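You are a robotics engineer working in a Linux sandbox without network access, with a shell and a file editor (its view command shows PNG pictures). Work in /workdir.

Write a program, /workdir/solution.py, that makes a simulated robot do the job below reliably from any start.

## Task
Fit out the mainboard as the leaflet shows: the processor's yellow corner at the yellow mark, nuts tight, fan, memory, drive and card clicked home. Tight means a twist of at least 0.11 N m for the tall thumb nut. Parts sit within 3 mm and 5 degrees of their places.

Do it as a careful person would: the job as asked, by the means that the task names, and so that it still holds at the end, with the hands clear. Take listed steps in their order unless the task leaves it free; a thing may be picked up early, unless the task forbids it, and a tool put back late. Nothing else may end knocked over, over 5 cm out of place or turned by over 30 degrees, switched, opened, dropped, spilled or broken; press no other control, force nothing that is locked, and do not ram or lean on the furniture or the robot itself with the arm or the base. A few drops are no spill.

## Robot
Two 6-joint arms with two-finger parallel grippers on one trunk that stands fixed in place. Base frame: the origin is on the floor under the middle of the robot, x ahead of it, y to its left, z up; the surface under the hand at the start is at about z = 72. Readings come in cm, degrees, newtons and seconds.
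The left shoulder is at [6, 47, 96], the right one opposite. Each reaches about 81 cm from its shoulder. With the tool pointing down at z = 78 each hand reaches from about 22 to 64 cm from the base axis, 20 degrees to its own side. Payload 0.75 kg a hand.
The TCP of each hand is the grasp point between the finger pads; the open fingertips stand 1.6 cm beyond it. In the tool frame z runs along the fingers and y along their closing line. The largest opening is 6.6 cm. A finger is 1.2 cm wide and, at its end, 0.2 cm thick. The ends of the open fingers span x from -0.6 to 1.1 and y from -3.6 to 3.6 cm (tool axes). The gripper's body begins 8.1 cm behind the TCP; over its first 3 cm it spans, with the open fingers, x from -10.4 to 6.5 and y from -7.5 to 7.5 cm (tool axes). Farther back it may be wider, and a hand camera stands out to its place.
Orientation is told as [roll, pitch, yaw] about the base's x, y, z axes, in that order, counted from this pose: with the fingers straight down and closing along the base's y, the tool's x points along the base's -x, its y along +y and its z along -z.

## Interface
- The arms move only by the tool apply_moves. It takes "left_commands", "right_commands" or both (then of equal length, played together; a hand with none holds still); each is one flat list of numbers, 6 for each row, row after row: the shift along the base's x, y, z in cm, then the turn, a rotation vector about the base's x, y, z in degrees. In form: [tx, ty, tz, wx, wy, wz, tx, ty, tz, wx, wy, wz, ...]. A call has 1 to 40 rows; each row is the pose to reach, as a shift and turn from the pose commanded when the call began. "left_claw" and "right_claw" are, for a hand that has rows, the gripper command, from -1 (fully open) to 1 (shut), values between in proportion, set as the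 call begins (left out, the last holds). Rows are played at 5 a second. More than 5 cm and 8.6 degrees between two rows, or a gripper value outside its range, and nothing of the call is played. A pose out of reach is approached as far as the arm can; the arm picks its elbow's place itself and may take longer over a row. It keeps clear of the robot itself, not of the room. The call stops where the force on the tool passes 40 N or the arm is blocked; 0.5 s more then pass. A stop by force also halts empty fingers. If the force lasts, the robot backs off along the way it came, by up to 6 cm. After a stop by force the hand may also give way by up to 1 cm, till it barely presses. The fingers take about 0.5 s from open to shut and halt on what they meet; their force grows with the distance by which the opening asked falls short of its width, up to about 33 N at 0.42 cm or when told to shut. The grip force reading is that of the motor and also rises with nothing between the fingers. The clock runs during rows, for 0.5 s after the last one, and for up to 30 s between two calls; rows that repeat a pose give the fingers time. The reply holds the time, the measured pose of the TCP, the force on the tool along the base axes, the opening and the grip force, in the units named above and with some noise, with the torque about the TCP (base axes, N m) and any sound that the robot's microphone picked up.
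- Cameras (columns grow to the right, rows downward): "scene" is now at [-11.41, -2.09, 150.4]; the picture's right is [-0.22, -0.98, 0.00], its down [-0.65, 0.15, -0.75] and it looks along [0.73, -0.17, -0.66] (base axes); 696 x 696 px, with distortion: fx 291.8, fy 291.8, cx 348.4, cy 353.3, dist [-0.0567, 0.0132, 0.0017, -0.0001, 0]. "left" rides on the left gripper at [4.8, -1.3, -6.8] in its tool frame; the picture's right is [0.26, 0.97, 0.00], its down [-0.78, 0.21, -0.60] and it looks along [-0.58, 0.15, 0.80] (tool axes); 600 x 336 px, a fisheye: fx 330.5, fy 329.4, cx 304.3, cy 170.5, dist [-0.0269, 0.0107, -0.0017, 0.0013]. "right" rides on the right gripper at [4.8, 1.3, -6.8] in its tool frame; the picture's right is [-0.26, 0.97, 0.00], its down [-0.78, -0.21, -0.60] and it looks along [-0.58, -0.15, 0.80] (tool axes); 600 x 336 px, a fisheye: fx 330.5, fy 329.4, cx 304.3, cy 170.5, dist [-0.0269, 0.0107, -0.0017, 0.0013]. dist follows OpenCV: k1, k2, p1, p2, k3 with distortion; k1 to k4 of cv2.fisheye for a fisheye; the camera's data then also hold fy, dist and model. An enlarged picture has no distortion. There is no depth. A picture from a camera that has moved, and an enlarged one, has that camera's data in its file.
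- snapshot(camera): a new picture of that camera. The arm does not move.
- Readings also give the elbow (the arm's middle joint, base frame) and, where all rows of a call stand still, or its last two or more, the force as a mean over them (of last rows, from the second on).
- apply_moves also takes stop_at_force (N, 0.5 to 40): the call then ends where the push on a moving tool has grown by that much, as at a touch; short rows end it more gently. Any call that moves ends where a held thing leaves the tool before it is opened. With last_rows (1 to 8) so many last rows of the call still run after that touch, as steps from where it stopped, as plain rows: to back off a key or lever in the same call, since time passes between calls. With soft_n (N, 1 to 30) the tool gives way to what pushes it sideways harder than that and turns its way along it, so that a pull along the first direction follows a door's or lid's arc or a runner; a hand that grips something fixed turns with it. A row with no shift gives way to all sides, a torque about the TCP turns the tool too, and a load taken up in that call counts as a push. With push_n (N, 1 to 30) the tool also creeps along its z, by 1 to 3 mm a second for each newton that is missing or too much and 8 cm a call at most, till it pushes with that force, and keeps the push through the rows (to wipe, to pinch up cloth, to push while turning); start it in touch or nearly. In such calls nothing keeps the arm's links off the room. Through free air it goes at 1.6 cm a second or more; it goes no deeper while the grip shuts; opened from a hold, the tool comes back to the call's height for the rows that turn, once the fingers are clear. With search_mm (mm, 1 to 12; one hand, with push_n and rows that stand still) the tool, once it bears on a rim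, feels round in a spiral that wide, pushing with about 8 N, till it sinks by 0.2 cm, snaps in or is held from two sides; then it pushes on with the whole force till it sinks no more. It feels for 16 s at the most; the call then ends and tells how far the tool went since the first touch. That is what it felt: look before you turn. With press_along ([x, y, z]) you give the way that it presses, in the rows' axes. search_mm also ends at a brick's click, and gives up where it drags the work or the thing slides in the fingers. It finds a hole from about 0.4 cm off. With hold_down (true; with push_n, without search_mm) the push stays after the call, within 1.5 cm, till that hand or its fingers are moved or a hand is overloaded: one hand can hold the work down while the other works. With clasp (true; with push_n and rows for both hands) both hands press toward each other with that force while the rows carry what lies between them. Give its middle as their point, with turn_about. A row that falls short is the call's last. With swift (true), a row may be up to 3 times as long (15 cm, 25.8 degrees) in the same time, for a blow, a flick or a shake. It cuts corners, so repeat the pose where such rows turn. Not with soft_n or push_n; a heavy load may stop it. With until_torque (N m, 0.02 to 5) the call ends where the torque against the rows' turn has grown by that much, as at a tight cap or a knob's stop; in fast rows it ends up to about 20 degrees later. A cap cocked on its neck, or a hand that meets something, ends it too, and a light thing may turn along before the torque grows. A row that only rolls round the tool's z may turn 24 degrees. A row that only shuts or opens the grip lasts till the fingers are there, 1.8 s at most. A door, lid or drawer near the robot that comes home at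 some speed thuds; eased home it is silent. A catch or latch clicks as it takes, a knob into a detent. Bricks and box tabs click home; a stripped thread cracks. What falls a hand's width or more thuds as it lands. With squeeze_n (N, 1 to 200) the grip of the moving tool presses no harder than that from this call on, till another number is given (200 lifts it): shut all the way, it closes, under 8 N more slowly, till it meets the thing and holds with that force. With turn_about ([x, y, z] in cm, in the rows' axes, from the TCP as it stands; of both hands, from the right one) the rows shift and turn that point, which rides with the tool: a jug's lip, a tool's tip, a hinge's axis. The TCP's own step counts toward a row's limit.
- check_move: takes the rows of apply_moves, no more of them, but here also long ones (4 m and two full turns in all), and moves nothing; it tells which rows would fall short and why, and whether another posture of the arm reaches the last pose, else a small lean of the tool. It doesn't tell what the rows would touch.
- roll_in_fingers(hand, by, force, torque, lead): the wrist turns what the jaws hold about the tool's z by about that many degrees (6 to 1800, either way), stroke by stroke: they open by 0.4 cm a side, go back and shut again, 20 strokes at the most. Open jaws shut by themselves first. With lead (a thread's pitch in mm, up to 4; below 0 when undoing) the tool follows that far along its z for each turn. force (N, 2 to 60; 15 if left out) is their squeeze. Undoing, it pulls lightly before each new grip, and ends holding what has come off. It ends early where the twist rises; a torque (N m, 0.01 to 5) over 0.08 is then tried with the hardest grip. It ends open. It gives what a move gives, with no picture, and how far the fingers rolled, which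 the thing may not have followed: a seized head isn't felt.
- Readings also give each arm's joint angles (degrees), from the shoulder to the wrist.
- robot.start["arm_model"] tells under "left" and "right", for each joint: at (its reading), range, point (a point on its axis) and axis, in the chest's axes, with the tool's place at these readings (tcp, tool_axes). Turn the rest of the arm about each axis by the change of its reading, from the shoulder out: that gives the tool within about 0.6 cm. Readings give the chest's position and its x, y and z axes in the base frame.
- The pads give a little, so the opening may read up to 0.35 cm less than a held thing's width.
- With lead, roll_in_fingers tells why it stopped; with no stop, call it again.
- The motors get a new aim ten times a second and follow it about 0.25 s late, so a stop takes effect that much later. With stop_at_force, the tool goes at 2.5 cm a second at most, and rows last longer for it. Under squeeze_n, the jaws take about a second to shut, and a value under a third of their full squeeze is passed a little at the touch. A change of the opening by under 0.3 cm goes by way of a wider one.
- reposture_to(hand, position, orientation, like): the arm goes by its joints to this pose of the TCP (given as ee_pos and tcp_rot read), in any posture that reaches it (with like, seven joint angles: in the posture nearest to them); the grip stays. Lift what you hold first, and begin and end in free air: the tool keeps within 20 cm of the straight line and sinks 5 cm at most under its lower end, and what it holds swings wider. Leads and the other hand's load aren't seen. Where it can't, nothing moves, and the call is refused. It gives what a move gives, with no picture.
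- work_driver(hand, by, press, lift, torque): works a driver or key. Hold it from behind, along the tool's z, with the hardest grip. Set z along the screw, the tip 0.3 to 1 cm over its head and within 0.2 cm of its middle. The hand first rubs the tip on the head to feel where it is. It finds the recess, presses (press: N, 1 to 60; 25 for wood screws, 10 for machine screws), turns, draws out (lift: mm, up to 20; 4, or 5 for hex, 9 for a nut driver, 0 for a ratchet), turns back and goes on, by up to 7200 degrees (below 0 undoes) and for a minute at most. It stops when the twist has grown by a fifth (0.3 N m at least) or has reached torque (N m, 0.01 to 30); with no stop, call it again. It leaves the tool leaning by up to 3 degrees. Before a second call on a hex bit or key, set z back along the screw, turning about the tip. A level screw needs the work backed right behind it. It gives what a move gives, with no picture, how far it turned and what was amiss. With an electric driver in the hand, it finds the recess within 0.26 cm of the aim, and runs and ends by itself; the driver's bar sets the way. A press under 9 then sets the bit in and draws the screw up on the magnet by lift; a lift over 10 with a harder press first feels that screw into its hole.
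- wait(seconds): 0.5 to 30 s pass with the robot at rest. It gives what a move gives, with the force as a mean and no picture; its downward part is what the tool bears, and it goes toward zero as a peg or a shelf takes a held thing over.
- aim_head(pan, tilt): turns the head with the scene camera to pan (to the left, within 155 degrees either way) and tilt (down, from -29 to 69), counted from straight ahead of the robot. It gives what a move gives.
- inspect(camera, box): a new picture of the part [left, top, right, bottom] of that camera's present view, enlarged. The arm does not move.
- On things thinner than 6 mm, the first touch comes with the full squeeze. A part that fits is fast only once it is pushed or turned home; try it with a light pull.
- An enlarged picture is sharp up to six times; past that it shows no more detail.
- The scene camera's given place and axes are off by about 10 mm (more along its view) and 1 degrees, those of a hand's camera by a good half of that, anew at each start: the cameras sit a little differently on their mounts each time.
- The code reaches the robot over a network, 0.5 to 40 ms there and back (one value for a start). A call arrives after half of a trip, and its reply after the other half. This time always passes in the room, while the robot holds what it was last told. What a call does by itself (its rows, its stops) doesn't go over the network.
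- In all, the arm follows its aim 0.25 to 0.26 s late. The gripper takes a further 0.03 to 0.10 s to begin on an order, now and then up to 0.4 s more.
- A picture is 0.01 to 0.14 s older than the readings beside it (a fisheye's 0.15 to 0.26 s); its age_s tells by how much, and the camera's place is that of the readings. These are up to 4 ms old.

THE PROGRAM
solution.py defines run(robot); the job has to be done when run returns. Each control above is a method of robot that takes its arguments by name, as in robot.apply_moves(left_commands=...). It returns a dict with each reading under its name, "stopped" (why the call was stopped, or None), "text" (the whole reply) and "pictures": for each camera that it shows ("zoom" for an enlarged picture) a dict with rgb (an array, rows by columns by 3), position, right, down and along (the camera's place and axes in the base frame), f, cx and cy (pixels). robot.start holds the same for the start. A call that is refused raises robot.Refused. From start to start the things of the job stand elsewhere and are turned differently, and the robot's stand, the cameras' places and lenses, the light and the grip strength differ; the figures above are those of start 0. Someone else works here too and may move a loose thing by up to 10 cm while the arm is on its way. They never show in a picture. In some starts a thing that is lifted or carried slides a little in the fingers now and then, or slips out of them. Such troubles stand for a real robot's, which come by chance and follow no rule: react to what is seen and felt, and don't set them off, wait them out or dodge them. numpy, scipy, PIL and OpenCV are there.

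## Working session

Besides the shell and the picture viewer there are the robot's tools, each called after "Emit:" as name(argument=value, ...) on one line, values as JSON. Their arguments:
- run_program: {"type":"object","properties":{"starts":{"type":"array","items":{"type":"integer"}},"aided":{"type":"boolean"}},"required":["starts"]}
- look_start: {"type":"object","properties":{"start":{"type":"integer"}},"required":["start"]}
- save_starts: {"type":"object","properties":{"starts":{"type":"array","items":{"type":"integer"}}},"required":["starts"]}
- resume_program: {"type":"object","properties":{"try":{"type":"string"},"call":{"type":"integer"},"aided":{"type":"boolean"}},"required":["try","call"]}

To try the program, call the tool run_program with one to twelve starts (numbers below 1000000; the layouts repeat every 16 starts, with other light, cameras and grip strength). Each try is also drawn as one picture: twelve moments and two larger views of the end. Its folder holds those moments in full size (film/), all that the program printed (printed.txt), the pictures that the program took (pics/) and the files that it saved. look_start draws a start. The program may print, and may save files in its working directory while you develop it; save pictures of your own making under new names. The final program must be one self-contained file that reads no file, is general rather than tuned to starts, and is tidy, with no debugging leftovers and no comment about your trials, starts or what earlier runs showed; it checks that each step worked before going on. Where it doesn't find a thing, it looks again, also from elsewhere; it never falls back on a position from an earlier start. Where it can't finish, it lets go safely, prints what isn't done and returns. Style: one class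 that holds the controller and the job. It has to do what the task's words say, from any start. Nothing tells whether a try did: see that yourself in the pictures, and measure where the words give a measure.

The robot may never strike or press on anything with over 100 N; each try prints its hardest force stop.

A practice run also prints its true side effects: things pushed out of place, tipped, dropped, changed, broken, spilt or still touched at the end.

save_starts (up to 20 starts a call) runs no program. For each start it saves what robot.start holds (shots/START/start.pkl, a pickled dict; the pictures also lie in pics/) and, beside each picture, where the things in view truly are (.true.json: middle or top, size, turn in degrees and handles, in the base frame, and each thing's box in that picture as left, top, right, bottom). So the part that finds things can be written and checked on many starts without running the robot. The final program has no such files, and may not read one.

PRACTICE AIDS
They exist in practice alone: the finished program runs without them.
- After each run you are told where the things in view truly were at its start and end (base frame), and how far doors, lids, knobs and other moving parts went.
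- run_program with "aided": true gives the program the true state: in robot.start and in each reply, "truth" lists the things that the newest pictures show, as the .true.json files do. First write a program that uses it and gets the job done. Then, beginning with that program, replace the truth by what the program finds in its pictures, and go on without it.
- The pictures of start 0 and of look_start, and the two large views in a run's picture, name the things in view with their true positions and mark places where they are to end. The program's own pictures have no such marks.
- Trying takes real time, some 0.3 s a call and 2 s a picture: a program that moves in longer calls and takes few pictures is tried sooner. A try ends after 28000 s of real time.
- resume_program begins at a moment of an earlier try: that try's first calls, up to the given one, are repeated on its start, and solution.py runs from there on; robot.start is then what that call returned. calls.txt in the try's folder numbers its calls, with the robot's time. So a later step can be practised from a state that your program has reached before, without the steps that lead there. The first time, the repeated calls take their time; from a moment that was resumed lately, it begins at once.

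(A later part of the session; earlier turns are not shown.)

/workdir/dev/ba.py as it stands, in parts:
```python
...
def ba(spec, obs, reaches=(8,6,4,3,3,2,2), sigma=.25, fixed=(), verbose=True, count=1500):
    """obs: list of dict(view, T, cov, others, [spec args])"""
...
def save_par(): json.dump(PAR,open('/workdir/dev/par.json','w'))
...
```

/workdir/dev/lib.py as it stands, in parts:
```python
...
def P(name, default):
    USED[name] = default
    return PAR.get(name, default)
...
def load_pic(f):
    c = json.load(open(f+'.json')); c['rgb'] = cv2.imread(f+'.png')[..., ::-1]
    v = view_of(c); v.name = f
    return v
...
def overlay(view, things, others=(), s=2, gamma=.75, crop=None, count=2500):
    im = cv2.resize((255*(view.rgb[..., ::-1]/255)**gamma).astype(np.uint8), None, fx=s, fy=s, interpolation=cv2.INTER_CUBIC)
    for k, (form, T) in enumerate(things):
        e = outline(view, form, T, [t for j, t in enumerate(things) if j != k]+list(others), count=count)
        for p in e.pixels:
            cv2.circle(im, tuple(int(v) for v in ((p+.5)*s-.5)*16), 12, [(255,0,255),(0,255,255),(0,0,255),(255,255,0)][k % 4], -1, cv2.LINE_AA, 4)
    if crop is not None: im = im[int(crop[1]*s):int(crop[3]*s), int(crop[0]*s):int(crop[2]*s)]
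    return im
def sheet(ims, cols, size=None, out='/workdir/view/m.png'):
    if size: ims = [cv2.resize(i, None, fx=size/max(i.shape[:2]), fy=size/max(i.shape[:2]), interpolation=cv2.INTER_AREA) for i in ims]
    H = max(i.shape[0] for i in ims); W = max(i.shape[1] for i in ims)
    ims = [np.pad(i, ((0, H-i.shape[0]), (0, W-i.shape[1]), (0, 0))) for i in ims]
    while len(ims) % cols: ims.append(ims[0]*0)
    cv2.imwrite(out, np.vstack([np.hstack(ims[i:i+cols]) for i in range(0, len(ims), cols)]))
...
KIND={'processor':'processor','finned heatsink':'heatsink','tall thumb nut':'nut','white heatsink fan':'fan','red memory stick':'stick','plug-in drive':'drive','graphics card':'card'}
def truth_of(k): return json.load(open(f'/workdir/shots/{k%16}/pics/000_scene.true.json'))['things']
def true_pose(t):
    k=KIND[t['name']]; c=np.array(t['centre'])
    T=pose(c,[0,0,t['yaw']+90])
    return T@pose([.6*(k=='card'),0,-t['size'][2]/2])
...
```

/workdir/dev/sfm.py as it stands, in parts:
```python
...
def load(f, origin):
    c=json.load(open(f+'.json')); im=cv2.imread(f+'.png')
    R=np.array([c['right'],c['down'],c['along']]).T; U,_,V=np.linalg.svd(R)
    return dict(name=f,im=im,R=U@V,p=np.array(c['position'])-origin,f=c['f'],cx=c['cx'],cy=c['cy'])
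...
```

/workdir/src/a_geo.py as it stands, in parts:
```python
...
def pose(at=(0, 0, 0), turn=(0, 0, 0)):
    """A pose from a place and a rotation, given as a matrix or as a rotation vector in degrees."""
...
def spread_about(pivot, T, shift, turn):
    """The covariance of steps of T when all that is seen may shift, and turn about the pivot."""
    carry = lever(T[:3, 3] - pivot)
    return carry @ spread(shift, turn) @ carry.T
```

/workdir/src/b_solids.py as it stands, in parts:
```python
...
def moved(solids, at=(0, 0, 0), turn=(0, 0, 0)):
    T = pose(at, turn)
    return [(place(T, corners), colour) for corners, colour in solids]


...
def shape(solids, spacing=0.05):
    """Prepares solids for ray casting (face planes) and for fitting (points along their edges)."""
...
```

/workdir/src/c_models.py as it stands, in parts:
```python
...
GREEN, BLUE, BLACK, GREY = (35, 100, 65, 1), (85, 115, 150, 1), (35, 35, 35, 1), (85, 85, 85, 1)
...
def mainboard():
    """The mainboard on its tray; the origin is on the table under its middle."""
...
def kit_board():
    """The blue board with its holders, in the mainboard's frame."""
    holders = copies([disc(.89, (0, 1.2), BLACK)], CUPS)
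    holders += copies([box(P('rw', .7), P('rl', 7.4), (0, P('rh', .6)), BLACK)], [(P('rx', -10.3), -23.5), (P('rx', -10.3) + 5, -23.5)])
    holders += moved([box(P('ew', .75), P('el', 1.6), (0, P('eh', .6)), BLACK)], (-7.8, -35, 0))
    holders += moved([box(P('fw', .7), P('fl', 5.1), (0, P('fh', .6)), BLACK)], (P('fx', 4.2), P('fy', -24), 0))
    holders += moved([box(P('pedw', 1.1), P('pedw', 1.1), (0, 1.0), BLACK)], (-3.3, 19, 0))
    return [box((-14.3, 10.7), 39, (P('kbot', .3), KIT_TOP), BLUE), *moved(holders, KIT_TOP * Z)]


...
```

```bash
cd /workdir; cat src/e_arm.py src/f_class.py
```

```text
# ---------------------------------------------------------------- the arms' kinematics

DOWN = np.diag([-1.0, 1.0, -1.0])
JOINTS = [0, 1, 3, 4, 5, 6]


def arm_of(model, chest):
    """An arm's joint axes, ranges and link lengths, from the robot's description of it."""
    points, axes = place(chest, np.array(model['point'])[JOINTS]), unit(np.array(model['axis'])[JOINTS]) @ chest[:3, :3].T
    at, tool = np.array(model['at'])[JOINTS], chest @ pose(model['tcp'], np.transpose(model['tool_axes']))
    upper, fore = points[2] - points[1], points[4] - points[2]
    return Record(shoulder=points[1], sense=np.sign(axes[0, 2]), range=np.array(model['range'])[JOINTS],
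                  upper=np.linalg.norm(upper), fore=np.linalg.norm(fore), hand=np.linalg.norm(tool[:3, 3] - points[4]),
                  crank=np.arccos(unit(upper) @ unit(fore)) / DEG - at[2])


def forward(arm, q):
    """The tool's pose at joint angles q, and the joints' places and axes."""
    s = arm.sense
    links = [(0, s * Z, q[0]), (0, Y, q[1] - arm.crank), (arm.upper, Y, q[2] + arm.crank),
             (0, s * Z, q[3]), (arm.fore, Y, q[4]), (0, s * Z, q[5])]
    T, points, axes = pose(arm.shoulder), [], []
    for length, axis, angle in links:
        T = T @ pose(length * Z, axis * angle)
        points.append(T[:3, 3])
        axes.append(T[:3, :3] @ axis)
    return T @ pose(arm.hand * Z), np.array(points), np.array(axes)


def jacobian(arm, q):
    """The tool's step (cm, degrees) for a degree of each joint."""
    T, points, axes = forward(arm, q)
    return np.r_[np.cross(axes, T[:3, 3] - points).T * DEG, axes.T]


def inverse(arm, T, offsets=0):
    """Joint readings for tool poses (elbow up), and by how many degrees they stay clear of limits and full stretch."""
    wrist = T[..., :3, 3] - arm.hand * T[..., :3, 2] - arm.shoulder
    out, up = np.hypot(wrist[..., 0], wrist[..., 1]), wrist[..., 2]
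    fold = (out ** 2 + up ** 2 - arm.upper ** 2 - arm.fore ** 2) / (2 * arm.upper * arm.fore)
    bend = np.arccos(fold.clip(-1, 1))
    swing = np.arctan2(wrist[..., 1], wrist[..., 0])
    lean = np.arctan2(out, up) - np.arctan2(arm.fore * np.sin(bend), arm.upper + arm.fore * np.cos(bend))
    fore = Rotation.from_euler('ZY', np.stack([swing, lean + bend], -1).reshape(-1, 2)).as_matrix()
    rest = np.swapaxes(fore, 1, 2).reshape(*swing.shape, 3, 3) @ T[..., :3, :3]
    q = np.stack([arm.sense * swing, lean + arm.crank * DEG, bend - arm.crank * DEG,
                  arm.sense * np.arctan2(rest[..., 1, 2], rest[..., 0, 2]), np.arccos(rest[..., 2, 2].clip(-1, 1)),
                  arm.sense * np.arctan2(rest[..., 2, 1], -rest[..., 2, 0])], -1) / DEG - offsets
    room = np.minimum(q - arm.range[:, 0], arm.range[:, 1] - q).min(-1)
    room = np.minimum.reduce([room, bend / DEG - 8 - 100 * (fold - 1).clip(0), q[..., 4] - 12, 100 - np.abs(q[..., 3])])
    return q, room



# ---------------------------------------------------------------- the controller and the job

OPEN = 6.6
SLACK = np.array([.1, 1.1, .42, .15, .22, .15])
# What is unknown of each arm: its base's pose, its joints' zeros, its camera's mount, and a rest that varies with posture.
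BASE, ZEROS, MOUNT_ERROR, REST = (slice(k, k + 6) for k in (0, 6, 12, 18))
ERRORS = np.r_[1.2, 1.2, 1.2, .2, .2, 1.2, 1.5, 1, 1, 3, 2, 3, .4, .4, .8, .6, .6, .6, .07, .07, .07, .2, .2, .2]


class Fitter:
    """Fits out the mainboard. It works in the mainboard's frame, and learns each arm's errors from its pictures."""

    def __init__(self, robot):
        self.robot, self.reply = robot, robot.start
        self.scene = view_of(robot.start['pictures']['scene'])
        self.base = np.eye(4)
        self.bench = shape(mainboard() + kit_board())
        self.room = shape(surroundings(), 50)
        self.things = []
        chest = pose(self.reply['chest position'], np.transpose(self.reply['chest axes']))
        self.left, self.right = self.hands = [self.new_hand(side, chest) for side in ('left', 'right')]

    def new_hand(self, side, chest):
        arm, camera = arm_of(self.reply['arm_model'][side], chest), view_of(self.reply['pictures'][side])
        tool = self.read_tool(side)
        return Record(side=side, arm=arm, camera=camera, mount=inv(tool) @ camera.pose, aim=tool,
                      q=inverse(arm, tool)[0], lead=np.zeros(6), slack=SLACK.copy(), gap=OPEN, held=None,
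                      error=np.zeros(24), doubt=np.diag(ERRORS ** 2), seen_at=np.zeros(6))

    # ------------------------------------------------------------ where the hands are

    def read_tool(self, side):
        turn = Rotation.from_euler('xyz', self.reply[side + '_tcp_rot'], degrees=True).as_matrix()
        return pose(self.reply[side + '_ee_pos'], turn @ DOWN)

    def tool(self, hand, q=None, error=None):
        """The true pose of the tool at the given (or present) joint readings."""
        q, error = hand.q if q is None else q, hand.error if error is None else error
        return offset(error[BASE]) @ self.base @ forward(hand.arm, q + error[ZEROS])[0] @ offset(error[REST])

    def joints(self, hand, T):
        """The joint readings at which the tool truly is at T, and the room that the arm has there."""
        flange = inv(offset(hand.error[BASE]) @ self.base) @ T @ inv(offset(hand.error[REST]))
        return inverse(hand.arm, flange, hand.error[ZEROS])

    def eye(self, hand, error=None):
        """The pose of the hand's camera in the tool's frame."""
        return hand.mount @ offset((hand.error if error is None else error)[MOUNT_ERROR])

    # ------------------------------------------------------------ moving

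    def command(self, paths, **options):
        """Plays rows of joint aims for one hand or both, and takes in the readings."""
        length = max(len(path) for _, path in paths)
        for first in range(0, length, 40):
            for hand, path in paths:
                aims = [forward(hand.arm, path[min(k, len(path) - 1)])[0] for k in range(first, min(first + 40, length))]
                options[hand.side + '_commands'] = np.ravel([step_to(T, hand.aim) for T in aims]).tolist()
                options[hand.side + '_claw'] = 1 - 2 * hand.gap / OPEN
                hand.aim = aims[-1]
            self.reply = self.robot.apply_moves(**options)
            for hand in self.hands:
                hand.q = inverse(hand.arm, self.read_tool(hand.side))[0]
            if self.reply['stopped'] or 'out of reach' in self.reply['text']:
                for hand, _ in paths:
                    hand.aim, hand.lead = self.read_tool(hand.side), np.zeros(6)
                return False
        return True

    def lead_rows(self, hand, path, exact):
        """Rows that draw the joints along a path in spite of their dead bands; exact ones take up the slack first."""
        steps = np.diff([hand.q, *path], axis=0)
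        leads = np.sign(steps) * hand.slack * (np.abs(steps).sum(0) > 0.05)
        before = [hand.q + leads[0]] * 2 if exact and len(path) > 1 else []
        hand.lead = leads[-1]
        return [*before, *(path + leads)]

    def follow(self, hand, path, exact=False, **options):
        """Moves through free air along joint rows, and comes to rest with the joints unloaded."""
        rows = self.lead_rows(hand, path, exact)
        heading, hand.lead = np.sign(hand.lead), np.zeros(6)
        if not self.command([(hand, rows + [rows[-1]] * (2 if exact else 1) + [path[-1]])], **options):
            return False
        miss = hand.q - path[-1]
        hand.aim = forward(hand.arm, path[-1] + 0.6 * miss)[0]
        if exact:
            hand.slack = (hand.slack - 0.2 * heading * miss.clip(-.4, .4)).clip(0.5 * SLACK, 1.6 * SLACK)
        return True

    def straight(self, hand, goal, speed, start=None):
        """Joint rows for a straight line of the tool, at a speed in cm a second."""
        start = self.tool(hand) if start is None else start
        step = step_to(goal, start)
        count = int(max(np.linalg.norm(step[:3]) * 5 / speed, np.linalg.norm(step[3:]) / 6)) + 1
        return self.joints(hand, np.array([nudge(start, step * (k + 1) / count) for k in range(count)]))[0]

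    def slide(self, hand, goal, speed=4):
        return self.follow(hand, self.straight(hand, goal, speed), exact=speed < 10)

    def settle(self, hand, goal, point=TIP, within=0.05):
        """Corrects the tool's pose till a point in its frame is well placed."""
        for _ in range(6):
            now = self.tool(hand)
            miss = place(goal, point) - place(now, point)
            if np.linalg.norm(miss * [1, 1, .5]) < within and np.linalg.norm(step_to(goal, now)[3:]) < 12 * within:
                break
            self.slide(hand, goal)

    def sweep(self, hand, start, end):
        """Joint rows between two postures, as few as the limits on a row allow."""
        for count in range(int(np.abs(end - start).max() / 12) + 1, 200):
            path = np.linspace(start, end, count + 1)
            poses = [forward(hand.arm, q)[0] for q in path]
            steps = np.array([step_to(b, a) for a, b in zip(poses, poses[1:])])
            if np.linalg.norm(steps[:, :3], axis=1).max() < 3.2 and np.linalg.norm(steps[:, 3:], axis=1).max() < 7:
                return path[1:]

    def clearance(self, points, but=(), wide=1.0):
        """How far points are from all that stands on the table."""
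        standing = [(thing.form, thing.pose) for thing in self.things
                    if thing.pose is not None and not any(thing is other for other in but)]
        return min(distance(form, T, points, wide) for form, T in [(self.room, np.eye(4)), (self.bench, np.eye(4)), *standing])

    def body(self, hand):
        """Points on the gripper and on what it holds, in the tool's frame."""
        points = gripper_points(self.opening(hand))
        return points if hand.held is None else np.r_[points, place(hand.held.grip, skin(hand.held.form))]

    def within_reach(self, hand, T):
        """T, drawn toward the shoulder as far as the arm needs."""
        inward = unit((place(self.base, hand.arm.shoulder) - T[:3, 3]) * [1, 1, 0])
        tries = np.array([shifted(T, inward * k) for k in np.arange(0, 15, .25)])
        return tries[np.argmax(self.joints(hand, tries)[1] > 0)]

    def route(self, hand, goal):
        """Joint rows to a pose, as low as keeps the gripper and its load clear on the way."""
        start, body, best = self.tool(hand), self.body(hand), None
        wanted = min(1.2, *(0.8 * self.clearance(place(T, body), wide=2.5) for T in (start, goal)))
        low, high = sorted((start[2, 3], goal[2, 3]))
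        for level in (low, high, high + 3, high + 6, high + 10, high + 15):
            up, over = (self.within_reach(hand, shifted(T, max(level - T[2, 3], 0) * Z)) for T in (start, goal))
            path = list(self.sweep(hand, *self.joints(hand, np.array([up, over]))[0]))
            if level > start[2, 3]:
                path = [*self.straight(hand, up, 12), *path]
            if level > goal[2, 3]:
                path = [*path, *self.straight(hand, goal, 12, over)]
            clear = min(self.clearance(place(self.tool(hand, q), body), wide=2.5) for q in path)
            if best is None or clear > best[0]:
                best = clear, np.array(path)
            if clear >= wanted:
                break
        return best[1]

    def parking(self, hand):
        return self.base @ pose(hand.arm.shoulder + [19, 0, 4], DOWN)

    def park(self, *hands):
        self.command([(hand, self.route(hand, self.parking(hand))) for hand in hands])

    def travel(self, hand, goal):
        """Goes to a pose in free air, after the other hand has made room."""
        other = self.other(hand)
        if other.held is None and np.linalg.norm(step_to(self.tool(other), self.parking(other))[:3]) > 8:
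            self.park(other)
        return self.follow(hand, self.route(hand, goal))

    def other(self, hand):
        return self.left if hand is self.right else self.right

    # ------------------------------------------------------------ seeing

    def picture(self, hand, points=None):
        """A picture from a hand's camera, enlarged about the given points, with the camera's pose as known."""
        hand.camera.pose = self.tool(hand) @ self.eye(hand)
        if points is None:
            view = view_of(self.robot.snapshot(camera=hand.side)['pictures'][hand.side])
        else:
            view = view_of(self.robot.inspect(camera=hand.side, box=frame(hand.camera, points))['pictures']['zoom'])
        view.pose = hand.camera.pose
        return view

    def learn(self, hand, view, form, where, others):
        """Fits a shape whose pose in the view depends on the arm's errors, and corrects these."""
        prior = where(hand.error)
        slopes = np.transpose([step_to(where(hand.error + 0.01 * e), prior) / 0.01 for e in np.eye(24)])
        cov = slopes @ hand.doubt @ slopes.T + spread(0.01, 0.05)
        found = fit(view, form, prior, cov, others)
        if found.support > 0.35 and found.seen > 150:
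            gain = hand.doubt @ slopes.T @ inv(cov)
            for _ in range(3):
                hand.error = hand.error + gain @ step_to(found.pose, where(hand.error)) * 0.97
            hand.doubt = hand.doubt - gain @ (cov - found.cov) @ gain.T
            return True
        return False

    def look(self, hand, points=None):
        """Takes a picture and sharpens, from the bench and the fingers in it, what is known of the hand's pose."""
        view = self.picture(hand, points)
        kept = np.exp(-np.abs(hand.q - hand.seen_at).max() / 25 - 0.05)
        fading = np.r_[np.ones(18), np.full(6, kept)]
        hand.error, hand.seen_at = hand.error * fading, hand.q
        hand.doubt = hand.doubt * np.outer(fading, fading) + np.diag((1 - fading ** 2) * ERRORS ** 2)
        jaws = shape(fingers(self.opening(hand)))
        if hand.held is None and hand.doubt[14, 14] > 0.05 ** 2:
            self.learn(hand, view, jaws, lambda error: view.pose @ inv(self.eye(hand, error)), ())
        view.pose = self.tool(hand) @ self.eye(hand)
        view.jaws = jaws, self.tool(hand)
        view.placed = self.learn(hand, view, self.bench,
                                 lambda error: view.pose @ inv(self.tool(hand, None, error) @ self.eye(hand, error)),
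                                 self.in_the_way(view))
        view.pose = self.tool(hand) @ self.eye(hand)
        view.jaws = jaws, self.tool(hand)
        return view

    def opening(self, hand):
        return hand.gap if hand.held is None else self.reply[hand.side + '_finger_gap']

    def pose_of(self, thing):
        holder = next((hand for hand in self.hands if hand.held is thing), None)
        return thing.pose if holder is None else self.tool(holder) @ thing.grip

    def in_the_way(self, view, but=None):
        """The shapes that may hide something in a view."""
        found = [(thing.form, self.pose_of(thing)) for thing in self.things if thing is not but]
        found = [(form, T) for form, T in found if in_picture(view, project(view, place(T, form.corners)), -20).any()]
        return found + ([view.jaws] if view.jaws else [])

    def scene_picture(self, points):
        view = view_of(self.robot.inspect(camera='scene', box=frame(self.scene, points))['pictures']['zoom'])
        view.pose = self.scene.pose
        return view
```

```bash
cd /workdir; cat dev/lib.py dev/harness.py dev/fake.py dev/ba.py dev/t13.py; cat solution.py
```

```text
import glob, json, pickle, sys, os, time
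PAR = json.load(open('/workdir/dev/par.json')) if os.path.exists('/workdir/dev/par.json') else {}
USED = {}
def P(name, default):
    USED[name] = default
    return PAR.get(name, default)
for _f in sorted(glob.glob('/workdir/src/[a-e]_*.py')): exec(compile(open(_f).read(), _f, 'exec'))
np.set_printoptions(precision=2, suppress=True, linewidth=200)
def load_pic(f):
    c = json.load(open(f+'.json')); c['rgb'] = cv2.imread(f+'.png')[..., ::-1]
    v = view_of(c); v.name = f
    return v
def tool_of(r, h): return pose(r[h+'_ee_pos'], Rotation.from_euler('xyz', r[h+'_tcp_rot'], degrees=True).as_matrix() @ DOWN)
def overlay(view, things, others=(), s=2, gamma=.75, crop=None, count=2500):
    im = cv2.resize((255*(view.rgb[..., ::-1]/255)**gamma).astype(np.uint8), None, fx=s, fy=s, interpolation=cv2.INTER_CUBIC)
    for k, (form, T) in enumerate(things):
        e = outline(view, form, T, [t for j, t in enumerate(things) if j != k]+list(others), count=count)
        for p in e.pixels:
            cv2.circle(im, tuple(int(v) for v in ((p+.5)*s-.5)*16), 12, [(255,0,255),(0,255,255),(0,0,255),(255,255,0)][k % 4], -1, cv2.LINE_AA, 4)
    if crop is not None: im = im[int(crop[1]*s):int(crop[3]*s), int(crop[0]*s):int(crop[2]*s)]
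    return im
def sheet(ims, cols, size=None, out='/workdir/view/m.png'):
    if size: ims = [cv2.resize(i, None, fx=size/max(i.shape[:2]), fy=size/max(i.shape[:2]), interpolation=cv2.INTER_AREA) for i in ims]
    H = max(i.shape[0] for i in ims); W = max(i.shape[1] for i in ims)
    ims = [np.pad(i, ((0, H-i.shape[0]), (0, W-i.shape[1]), (0, 0))) for i in ims]
    while len(ims) % cols: ims.append(ims[0]*0)
    cv2.imwrite(out, np.vstack([np.hstack(ims[i:i+cols]) for i in range(0, len(ims), cols)]))
MOUNT={'left':pose([4.75,-1.257,-6.78],[-31.14,-23.95,72.42]),'right':pose([4.75,1.257,-6.78],[-25.69,-33.34,100.8])}
KIND={'processor':'processor','finned heatsink':'heatsink','tall thumb nut':'nut','white heatsink fan':'fan','red memory stick':'stick','plug-in drive':'drive','graphics card':'card'}
def truth_of(k): return json.load(open(f'/workdir/shots/{k%16}/pics/000_scene.true.json'))['things']
def true_pose(t):
    k=KIND[t['name']]; c=np.array(t['centre'])
    T=pose(c,[0,0,t['yaw']+90])
    return T@pose([.6*(k=='card'),0,-t['size'][2]/2])
def plot(panels, cols, w=300, h=240, out='/workdir/view/m.png'):
    ims=[]; C=[(200,60,0),(0,0,220),(0,150,0),(150,0,150),(0,140,200),(80,80,80)]
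    for title,series in panels:
        im=np.full((h,w,3),255,np.uint8); A=np.concatenate([np.c_[x,y] for x,y in series]); lo,hi=A.min(0),A.max(0)+1e-9
        f=lambda p:(np.array([8,h-16])+(p-lo)/(hi-lo)*[w-16,-(h-34)])
        z=f(np.zeros(2)).astype(int); cv2.line(im,(0,z[1]),(w,z[1]),(200,200,200)); cv2.line(im,(z[0],0),(z[0],h),(200,200,200))
        for k,(x,y) in enumerate(series):
            p=f(np.c_[x,y]).astype(np.int32); cv2.polylines(im,[p],False,C[k%6],1,cv2.LINE_AA)
            for u in p: cv2.circle(im,tuple(map(int,u)),1,C[k%6],-1)
        cv2.putText(im,f'{title} y {lo[1]:.2f}..{hi[1]:.2f}',(2,11),0,.38,(0,0,0)); cv2.putText(im,f'x {lo[0]:.2f}..{hi[0]:.2f}',(2,h-3),0,.38,(0,0,0)); cv2.rectangle(im,(0,0),(w-1,h-1),(0,0,0)); ims.append(im)
    sheet(ims,cols,out=out)
exec(open('/workdir/dev/lib.py').read())
exec(compile(''.join(open(f).read() for f in sorted(glob.glob('/workdir/src/[f-y]_*.py'))), 'fitter', 'exec'))
import traceback
class Proxy:
    def __init__(s, robot):
        s.robot, s.start, s.Refused, s.log, s.n = robot, robot.start, robot.Refused, [], 0
        s.file = open('log.txt', 'w'); s.t0 = time.time(); s.now = robot.start.get('time_s', 0)
    def say(s, *a): print(f'[{s.n} {s.now:.0f}s]', *a, file=s.file, flush=True)
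    def __getattr__(s, name):
        def call(**k):
            r = getattr(s.robot, name)(**k); s.n += 1; s.now = r.get('time_s', s.now)
            s.log.append((name, k, {a: b for a, b in r.items() if a != 'pictures'}))
            if name not in ('snapshot', 'inspect'):
                odd = [l for l in r['text'].split('\n') if not l.startswith(('time_s', 'left_', 'right_', 'chest', 'head pan', 'left joints allow', 'right joints allow'))]
                if odd: s.say(name, odd)
            return r
        return call
def truth_things(f, truth):
    b = np.array([t['centre'] for t in truth if t['name'] == 'test mainboard'][0]); B = pose([b[0], b[1], 72])
    return B, [(KIND[t['name']], inv(B) @ true_pose(t), t) for t in truth if t['name'] in KIND]
exec(open('/workdir/dev/harness.py').read())
class Fake:
    """kinematic stand-in, no pictures"""
    Refused=RuntimeError
    def __init__(s,k):
        s.start=pickle.load(open(f'/workdir/shots/{k}/start.pkl','rb')); s.start['truth']=truth_of(k); s.r=dict(s.start); s.r['text']=''; s.cmd={h:tool_of(s.r,h) for h in ('left','right')}; s.t=0
    def apply_moves(s,**k):
        n=0
        for h in s.cmd:
            if h+'_commands' in k:
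                rows=np.reshape(k[h+'_commands'],(-1,6)); n=len(rows); P=[s.cmd[h]]+[nudge(s.cmd[h],r) for r in rows]
                d=np.array([step_to(b,a) for a,b in zip(P,P[1:])]); m=3 if k.get('swift') else 1
                assert np.linalg.norm(d[:,:3],axis=1).max()<5*m and np.linalg.norm(d[:,3:],axis=1).max()<8.6*m,d
                s.cmd[h]=P[-1]; s.r[h+'_ee_pos']=P[-1][:3,3]; s.r[h+'_tcp_rot']=Rotation.from_matrix(P[-1][:3,:3]@DOWN).as_euler('xyz',degrees=True)
        s.t+=n*.2+.5; s.r['time_s']=s.t; return dict(s.r)
    def snapshot(s,camera): return dict(pictures={camera:s.start['pictures'][camera]|dict(rgb=np.zeros((336,600,3)))})
    def inspect(s,camera,box): return dict(pictures={'zoom':s.start['pictures'][camera]|dict(rgb=np.zeros((336,600,3)))})
if __name__=='__main__':
    os.makedirs('/tmp/fake',exist_ok=True); os.chdir('/tmp/fake'); exec(open('/workdir/solution.py').read()); r=Fake(int(sys.argv[1])); run(r); print(r.t)
exec(open('/workdir/dev/lib.py').read())
def ba(spec, obs, reaches=(8,6,4,3,3,2,2), sigma=.25, fixed=(), verbose=True, count=1500):
    """obs: list of dict(view, T, cov, others, [spec args])"""
    USED.clear(); spec(); names=[n for n in USED if n not in fixed]; base={n:PAR.get(n,USED[n]) for n in names}
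    for n in names: PAR[n]=base[n]
    for reach in reaches:
        form=shape(spec()); D=[]
        for n in names:
            PAR[n]+=1e-3; D.append((np.concatenate([c for c,_ in spec()])-form.corners)/1e-3); PAR[n]-=1e-3
        D=np.array(D); data=[]
        for o in obs:
            o.setdefault('prior',o['T'])
            v,T=o['view'],o['T']; e=outline(v,form,T,o.get('others',()),count=count)
            if len(e.index)<20: continue
            where,weight=edge_marks(v,e,reach)
            S=np.einsum('nk,nkj->nj',e.across,sensitivity(v,e,T[:3,3]))
            a,b=form.ends[e.index].T; t=form.part[e.index]; s=S[:,:3]@T[:3,:3]
            Jp=np.einsum('pnk,nk->np',D[:,a],s*(1-t)[:,None])+np.einsum('pnk,nk->np',D[:,b],s*t[:,None])
            data.append([o,where,weight,S,Jp,np.zeros(6),min(e.gap/6,1)])
        dp=np.zeros(len(names)); cur=np.array([PAR[n]-base[n] for n in names])
        for width in np.geomspace(reach/2,max(reach/5,.6),6):
            H=np.eye(len(names))/sigma**2; g=-(cur+dp)/sigma**2; keep=[]
            for o,where,weight,S,Jp,st,worth in data:
                tr,ask=share_out(where-(S@st+Jp@dp)[:,None],weight,width); w=tr*worth/width**2
                K=inv(o['cov']); A=inv((S.T*w)@S+K); Bm=(S.T*w)@Jp; gs=S.T@(w*ask)-K@(step_to(o['T'],o['prior'])+st)
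                H+=(Jp.T*w)@Jp-Bm.T@A@Bm; g+=Jp.T@(w*ask)-Bm.T@A@gs; keep.append((A,Bm,gs)); o['sup']=tr.mean()
            d=np.linalg.solve(H,g); dp+=d
            for x,(A,Bm,gs) in zip(data,keep): x[5]+=A@(gs-Bm@d)
        for n,d in zip(names,dp): PAR[n]=float(PAR[n]+d)
        for x in data: x[0]['T']=nudge(x[0]['T'],x[5])
    sd=np.sqrt(np.diag(inv(H)))
    if verbose:
        print('support',np.round([o.get('sup',0) for o in obs],2))
        print(', '.join(f'{n} {PAR[n]:.3f}'+('?' if s>.03 else '') for n,s in zip(names,sd)))
def save_par(): json.dump(PAR,open('/workdir/dev/par.json','w'))
def log_views(d):
    L,s=pickle.load(open(d+'/log.pkl','rb')); out=[]
    for i,l in enumerate(L):
        for c,p in l['pics'].items():
            v=view_of(p); v.name=f'{d}:{i}'; v.camera=l['args'].get('camera'); v.reading=l['last']; v.kind=c; out.append(v)
    return out,s
exec(open('/workdir/dev/ba.py').read())
V,TH=pickle.load(open('runs/008_start12/views.pkl','rb'))
for v in V: v.rgb=v.rgb.astype(np.float32)
jaws=shape(fingers(6.6)); parts=[(shape(globals()[k]()),T) for k,T in TH]
obs=[dict(view=v,T=np.eye(4),cov=spread_about(v.pose[:3,3],np.eye(4),.25,.6),others=[(jaws,v.jaws)]+parts) for v in V if v.target in('stick','drive','card','processor','fan','nut')]
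# scene zooms
board=shape(mainboard()+kit_board()); S={}
for k in (1,2,4,5,6,7,8,9,10,11,14,15):
    tr=truth_of(k); b=[t['centre'] for t in tr if t['name']=='test mainboard'][0]; B=pose([b[0],b[1],72])
    v=load_pic(f'runs/003_start{k}/pics/004_zoom'); f=fit(v,board,B,spread_about(v.pose[:3,3],B,1.,1.2)); cam=inv(f.pose)@v.pose; S[k]=cam
    print(k,round(f.support,2),step_to(B@cam,v.pose),end=' | ')
    ps=[(shape(globals()[KIND[t['name']]]()),inv(B)@true_pose(t)) for t in tr if t['name'] in KIND and t['tilt']<5]
    for n in (2,3):
        v=load_pic(f'runs/003_start{k}/pics/00{n}_zoom'); v.pose=cam
        if k in (1,4,5,9,15): obs.append(dict(view=v,T=np.eye(4),cov=spread_about(v.pose[:3,3],np.eye(4),.1,.1),others=ps))
pickle.dump(S,open('dev/scene_poses.pkl','wb'))
ba(lambda: mainboard()+kit_board(),obs,reaches=(10,8,6,4,3,2),sigma=.3)
save_par(); board=shape(mainboard()+kit_board())
sheet([overlay(o['view'],[(board,o['T'])],o['others'],s=1,count=500) for o in [obs[i] for i in (9,13,14,16,21,22,25,26)]],4,450)
exec(open('/workdir/dev/harness.py').read())
def aimed(f,h,target,dist,az,el,roll):
    d=pose(turn=[0,0,az])[:3,:3]@[np.cos(el*DEG),0,-np.sin(el*DEG)]
    eye=f.eye(h); ray=eye[:3,:3]@unit(np.array([0,-.42,1]))
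    R=Rotation.align_vectors([d],[DOWN@ray])[0].as_matrix()@DOWN; R=pose(turn=d*roll)[:3,:3]@R
    return pose(target-d*dist-R@eye[:3,3],R)
def run(robot):
    R=Proxy(robot); f=Fitter(R); rng=np.random.default_rng(0)
    B,TH=truth_things(f,robot.start['truth']); f.base=inv(B)
    for k,T,t in TH: f.things.append(Record(kind=k,form=shape(globals()[k]()),pose=T,grip=None))
    f.park(*f.hands); out=[]
    def visit(h,target,dist,azs,els,name,pts):
        for az in azs:
            best=None
            for i in range(400):
                T=aimed(f,h,target,dist+i/100,az+rng.normal()*(5+i/10),rng.uniform(*els),rng.uniform(-180,180))
                q,room=f.joints(h,T)
                if room<5 or T[2,2]>-.6: continue
                c=np.abs(q-h.q).max()+i/3
                if (best is None or c<best[0]) and f.clearance(place(T,f.body(h)))>2.3: best=c,T
            if best is None: R.say('none',name,az); continue
            f.travel(h,best[1]); R.say(name,'miss',step_to(best[1],f.tool(h)))
            T0=f.tool(h); v=f.look(h,pts); R.say(v.placed,step_to(f.tool(h),T0))
            v.blurred={}; v.rgb=v.rgb.astype(np.uint8); v.target=name; v.side=h.side; v.jaws=v.jaws[1]; out.append(v)
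    def cube(c,r): return np.array(c)+r*np.array([[a,b,c] for a in (1,-1) for b in (1,-1) for c in (.5,-.5)])
    try:
        for h in f.hands:
            visit(h,np.array([0,0,3.]),20,[0,-40*(1 if h is f.left else -1)],(55,75),'board',None)
            if h is f.left:
                for k,r,azs in (('processor',3,(0,120,240)),('fan',3.5,(30,150,270)),('heatsink',5,(0,70,140,210,280)),('nut',2.5,(0,120,240))):
                    t=[t for t in f.things if t.kind==k][0]; c=place(t.pose,[0,0,t.form.high[:,2].max()/2])
                    visit(h,c,12+r/2,azs,(35,60),k,cube(c,r))
            else:
                visit(h,np.array([2.6,1.4,3.5]),12,[40,130],(40,60),'socket',cube([2.6,1.4,3.5],2.5))
                for k,r,azs in (('stick',5.5,(0,60,180,250)),('drive',2.5,(0,90,200)),('card',6,(0,60,120,180,290))):
                    t=[t for t in f.things if t.kind==k][0]; c=place(t.pose,[0,0,t.form.high[:,2].max()/2])
                    visit(h,c,12+r,azs,(30,55),k,cube(c,r))
        pickle.dump((out,[(t.kind,t.pose) for t in f.things]),open('views.pkl','wb'))
        h=f.right; h.gap=0
        G=pose([3,-16.5,1.2+1.5+.6],DOWN); f.travel(h,shifted(G,[0,0,4])); f.look(h); f.slide(h,G)
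        for i in range(3): R.say('settle',step_to(G,f.tool(h)),h.slack); f.slide(h,G)
        rec=[]; q0=f.joints(h,G)[0]
        for d in list(np.arange(.2,3.7,.2))+[3,2,1,0,-1]:
            q=f.joints(h,shifted(G,[0,0,-d]))[0]
            if not f.command([(h,[q+np.sign(q-q0)*h.slack]*2)]): break
            R.say(round(d,1),step_to(f.tool(h),G),q-h.q,f.reply['right_force'],f.reply['right_wrist_torque'])
            if abs(d-2.6)<.01 or abs(d-.8)<.01:
                T0=f.tool(h); e,D=h.error.copy(),h.doubt.copy(); h.doubt[REST,REST]=spread(.3,1); v=f.look(h); R.say('true vs model',step_to(f.tool(h),T0)); h.error,h.doubt=e,D
        f.slide(h,shifted(G,[0,0,6]))
    except Exception: traceback.print_exc()
    pickle.dump(R.log,open('log.pkl','wb'))
```

```bash
cd /workdir; ls runs tools; cat tools/mont.py; python3 -c "
import json
for k in (0,1,2,5,15):
    print(k)
    for t in json.load(open(f'shots/{k}/pics/000_scene.true.json'))['things']:
        if k==0 or t['name'] in ('graphics card','plug-in drive','red memory stick'): print('  ',{a:b for a,b in t.items() if a!='box'})
"
```

```text
runs:
002_start0
003_start1
003_start10
003_start11
003_start14
003_start15
003_start2
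003_start4
003_start5
003_start6
003_start7
003_start8
003_start9
004_start3
005_start12
005_start13
006_start3
007_start4
008_start12

tools:
mont.py
import sys, cv2, numpy as np
# usage: mont.py out cols size files...
out, cols, size = sys.argv[1], int(sys.argv[2]), int(sys.argv[3])
ims=[]
for f in sys.argv[4:]:
    im=cv2.imread(f)
    s=size/max(im.shape[:2]); im=cv2.resize(im,None,fx=s,fy=s,interpolation=cv2.INTER_AREA)
    lab=f.replace('runs/','').replace('/pics','').replace('.png','')[-30:]
    cv2.putText(im,lab,(3,14),cv2.FONT_HERSHEY_SIMPLEX,0.45,(0,255,255),1,cv2.LINE_AA)
    ims.append(im)
H=max(i.shape[0] for i in ims); W=max(i.shape[1] for i in ims)
ims=[np.pad(i,((0,H-i.shape[0]),(0,W-i.shape[1]),(0,0))) for i in ims]
while len(ims)%cols: ims.append(ims[0]*0)
cv2.imwrite(out,np.vstack([np.hstack(ims[i:i+cols]) for i in range(0,len(ims),cols)]))
0
   {'name': 'processor', 'centre': [47.0, 1.0, 74.4], 'size': [3.8, 3.8, 0.5], 'yaw': -90.0, 'tilt': 0, 'foot_top_z': [74.2, 74.7]}
   {'name': 'finned heatsink', 'centre': [55.7, 18.9, 74.6], 'size': [9.4, 7.4, 2.9], 'yaw': -98.0, 'tilt': 0, 'foot_top_z': [73.2, 76.1]}
   {'name': 'tall thumb nut', 'centre': [33.9, 2.1, 73.9], 'size': [1.6, 1.6, 3.8], 'yaw': 93.0, 'tilt': 0, 'foot_top_z': [72.0, 75.8]}
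   {'name': 'tall thumb nut', 'centre': [45.3, 4.9, 75.1], 'size': [1.6, 1.6, 3.8], 'yaw': 2.0, 'tilt': 0, 'foot_top_z': [73.2, 77.0]}
   {'name': 'tall thumb nut', 'centre': [43.3, 12.8, 75.1], 'size': [1.6, 1.6, 3.8], 'yaw': -12.0, 'tilt': 0, 'foot_top_z': [73.2, 77.0]}
   {'name': 'tall thumb nut', 'centre': [35.0, 17.9, 73.9], 'size': [1.6, 1.6, 3.8], 'yaw': 153.0, 'tilt': 0, 'foot_top_z': [72.0, 75.8]}
   {'name': 'white heatsink fan', 'centre': [55.5, 1.0, 73.9], 'size': [5.0, 5.0, 1.5], 'yaw': -90.0, 'tilt': 0, 'foot_top_z': [73.2, 74.7]}
   {'name': 'red memory stick', 'centre': [39.9, -41.5, 75.0], 'size': [0.7, 13.3, 3.6], 'yaw': 180.0, 'tilt': 2, 'foot_top_z': [73.2, 76.8]}
   {'name': 'red memory stick', 'centre': [44.9, -41.5, 75.0], 'size': [0.7, 13.3, 3.6], 'yaw': 180.0, 'tilt': 2, 'foot_top_z': [73.2, 76.8]}
   {'name': 'plug-in drive', 'centre': [42.5, -53.0, 75.0], 'size': [2.6, 0.8, 3.6], 'yaw': -90.0, 'tilt': 0, 'foot_top_z': [73.2, 76.8]}
   {'name': 'graphics card', 'centre': [53.8, -42.0, 76.7], 'size': [15.0, 1.8, 7.0], 'yaw': -90.0, 'tilt': 0, 'foot_top_z': [73.2, 80.2]}
   {'name': 'test mainboard', 'centre': [50.3, -18.0, 75.6], 'size': [24.5, 20.5, 4.8], 'yaw': -90.0, 'tilt': 0, 'foot_top_z': [73.2, 78.0]}
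   {'name': 'blue kit board', 'centre': [48.5, -18.0, 73.2], 'size': [78.0, 25.0, 2.4], 'yaw': -90.0, 'tilt': 0, 'foot_top_z': [72.0, 74.4]}
1
   {'name': 'red memory stick', 'centre': [34.9, -31.5, 75.0], 'size': [0.7, 13.3, 3.6], 'yaw': 180.0, 'tilt': 2, 'foot_top_z': [73.2, 76.8]}
   {'name': 'red memory stick', 'centre': [39.9, -31.5, 75.0], 'size': [0.7, 13.3, 3.6], 'yaw': 180.0, 'tilt': 2, 'foot_top_z': [73.2, 76.8]}
   {'name': 'plug-in drive', 'centre': [37.5, -43.0, 75.0], 'size': [2.6, 0.8, 3.6], 'yaw': -90.0, 'tilt': 0, 'foot_top_z': [73.2, 76.8]}
   {'name': 'graphics card', 'centre': [48.5, -41.2, 74.0], 'size': [15.0, 1.8, 7.0], 'yaw': -165.0, 'tilt': 90, 'foot_top_z': [73.1, 75.0]}
2
   {'name': 'red memory stick', 'centre': [39.9, -21.5, 75.0], 'size': [0.7, 13.3, 3.6], 'yaw': 180.0, 'tilt': 2, 'foot_top_z': [73.2, 76.8]}
   {'name': 'red memory stick', 'centre': [44.9, -21.5, 75.0], 'size': [0.7, 13.3, 3.6], 'yaw': 180.0, 'tilt': 2, 'foot_top_z': [73.2, 76.8]}
   {'name': 'plug-in drive', 'centre': [42.5, -33.0, 75.0], 'size': [2.6, 0.8, 3.6], 'yaw': -90.0, 'tilt': 0, 'foot_top_z': [73.2, 76.8]}
   {'name': 'graphics card', 'centre': [51.7, -26.4, 74.9], 'size': [15.0, 1.8, 7.0], 'yaw': -95.0, 'tilt': 106, 'foot_top_z': [72.8, 77.0]}
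5
   {'name': 'red memory stick', 'centre': [39.9, -21.5, 75.0], 'size': [0.7, 13.3, 3.6], 'yaw': 180.0, 'tilt': 2, 'foot_top_z': [73.2, 76.8]}
   {'name': 'red memory stick', 'centre': [44.9, -21.5, 75.0], 'size': [0.7, 13.3, 3.6], 'yaw': 180.0, 'tilt': 2, 'foot_top_z': [73.2, 76.8]}
   {'name': 'plug-in drive', 'centre': [42.5, -33.0, 75.0], 'size': [2.6, 0.8, 3.6], 'yaw': -90.0, 'tilt': 0, 'foot_top_z': [73.2, 76.8]}
   {'name': 'graphics card', 'centre': [56.8, -24.5, 76.7], 'size': [15.0, 1.8, 7.0], 'yaw': -124.0, 'tilt': 0, 'foot_top_z': [73.2, 80.2]}
15
   {'name': 'red memory stick', 'centre': [34.9, -26.5, 75.0], 'size': [0.7, 13.3, 3.6], 'yaw': -180.0, 'tilt': 2, 'foot_top_z': [73.2, 76.8]}
   {'name': 'red memory stick', 'centre': [39.9, -26.5, 75.0], 'size': [0.7, 13.3, 3.6], 'yaw': -180.0, 'tilt': 2, 'foot_top_z': [73.2, 76.8]}
   {'name': 'plug-in drive', 'centre': [37.5, -38.0, 75.0], 'size': [2.6, 0.8, 3.6], 'yaw': -90.0, 'tilt': 0, 'foot_top_z': [73.2, 76.8]}
   {'name': 'graphics card', 'centre': [48.8, -27.0, 76.7], 'size': [15.0, 1.8, 7.0], 'yaw': -90.0, 'tilt': 0, 'foot_top_z': [73.2, 80.2]}
```

View /workdir/start0/pics/000_scene.png

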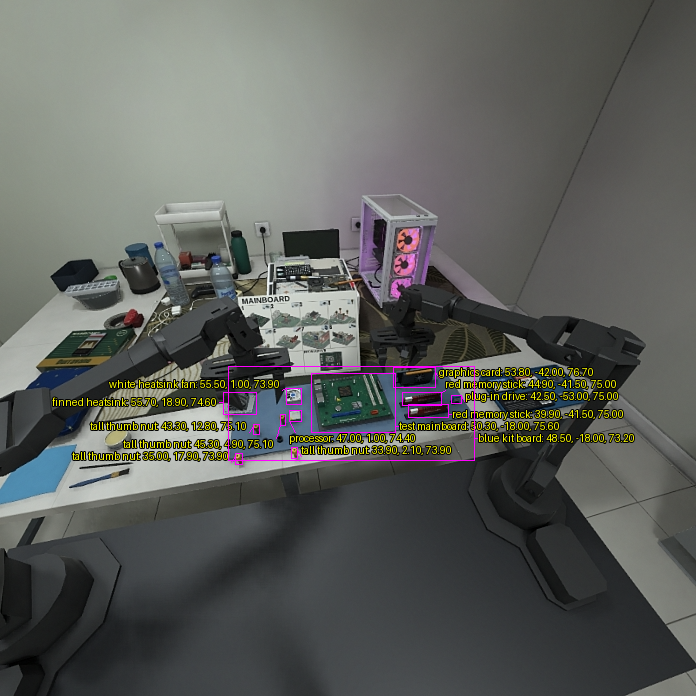

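```bash
cd /workdir; python3 tools/mont.py view/m.png 3 600 runs/003_start{1,2,5,9,4,6}/pics/002_zoom.png; cp runs/003_start5/pics/005_zoom.png view/leaf.png
```

```text
(no output)
```

View /workdir/view/m.png

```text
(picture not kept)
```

View /workdir/view/leaf.png

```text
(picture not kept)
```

```bash
cd /workdir; python3 - <<'E'
import re
s=open('src/c_models.py').read()
s=s.replace("""    holders += moved([box(P('fw', .7), P('fl', 5.1), (0, P('fh', .6)), BLACK)], (P('fx', 4.2), P('fy', -24), 0))
""","""    holders += [box((P('fxa_', 3.3), P('fxb_', 5.0)), (P('fya_', -28.9), P('fyb_', -19.0)), (0, P('fh', .66)), BLACK),
                box((P('fxc_', 2.7), P('fxd_', 3.7)), (P('fyc_', -29.8), P('fyd_', -20.7)), (0, P('fh2', 1.2)), BLACK)]
""").replace("(-7.8, -35, 0))","(P('ex', -7.8), P('ey', -35), 0))").replace("P('kbot', .3)","1.19")
open('src/c_models.py','w').write(s)
import json
p=json.load(open('dev/par.json')); p['el']=1.7; json.dump(p,open('dev/par.json','w'))
E
cat > dev/t14.py <<'E'
exec(open('/workdir/dev/ba.py').read())
S=pickle.load(open('dev/scene_poses.pkl','rb'))
obs=[]
for k in (1,5,9,10,14):
    tr=truth_of(k); b=[t['centre'] for t in tr if t['name']=='test mainboard'][0]; B=pose([b[0],b[1],72])
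    ps=[(shape(globals()[KIND[t['name']]]()),inv(B)@true_pose(t)) for t in tr if t['name'] in KIND and t['tilt']<5]
    v=load_pic(f'runs/003_start{k}/pics/002_zoom'); v.pose=S[k]
    obs.append(dict(view=v,T=np.eye(4),cov=spread_about(v.pose[:3,3],np.eye(4),.1,.1),others=ps))
board=shape(mainboard()+kit_board())
a=[overlay(o['view'],[(board,o['T'])],o['others'],s=1,count=700) for o in obs[:3]]
ba(lambda: mainboard()+kit_board(),obs,reaches=(8,6,4,3,2),sigma=.3,fixed=('rw','rl','rh','rx','pedw','csh'))
save_par(); board=shape(mainboard()+kit_board())
sheet(a+[overlay(o['view'],[(board,o['T'])],o['others'],s=1,count=700) for o in obs[:3]],3,560)
E
python3 dev/t14.py
```

```text
support [0.72 0.74 0.62 0.66 0.66]
ew 0.728, el 1.670, eh 0.668, ex -7.824, ey -35.035, fxa_ 3.321, fxb_ 5.168, fya_ -28.859, fyb_ -19.383, fh 0.661, fxc_ 2.518, fxd_ 3.755, fyc_ -30.010, fyd_ -20.517, fh2 1.147
```

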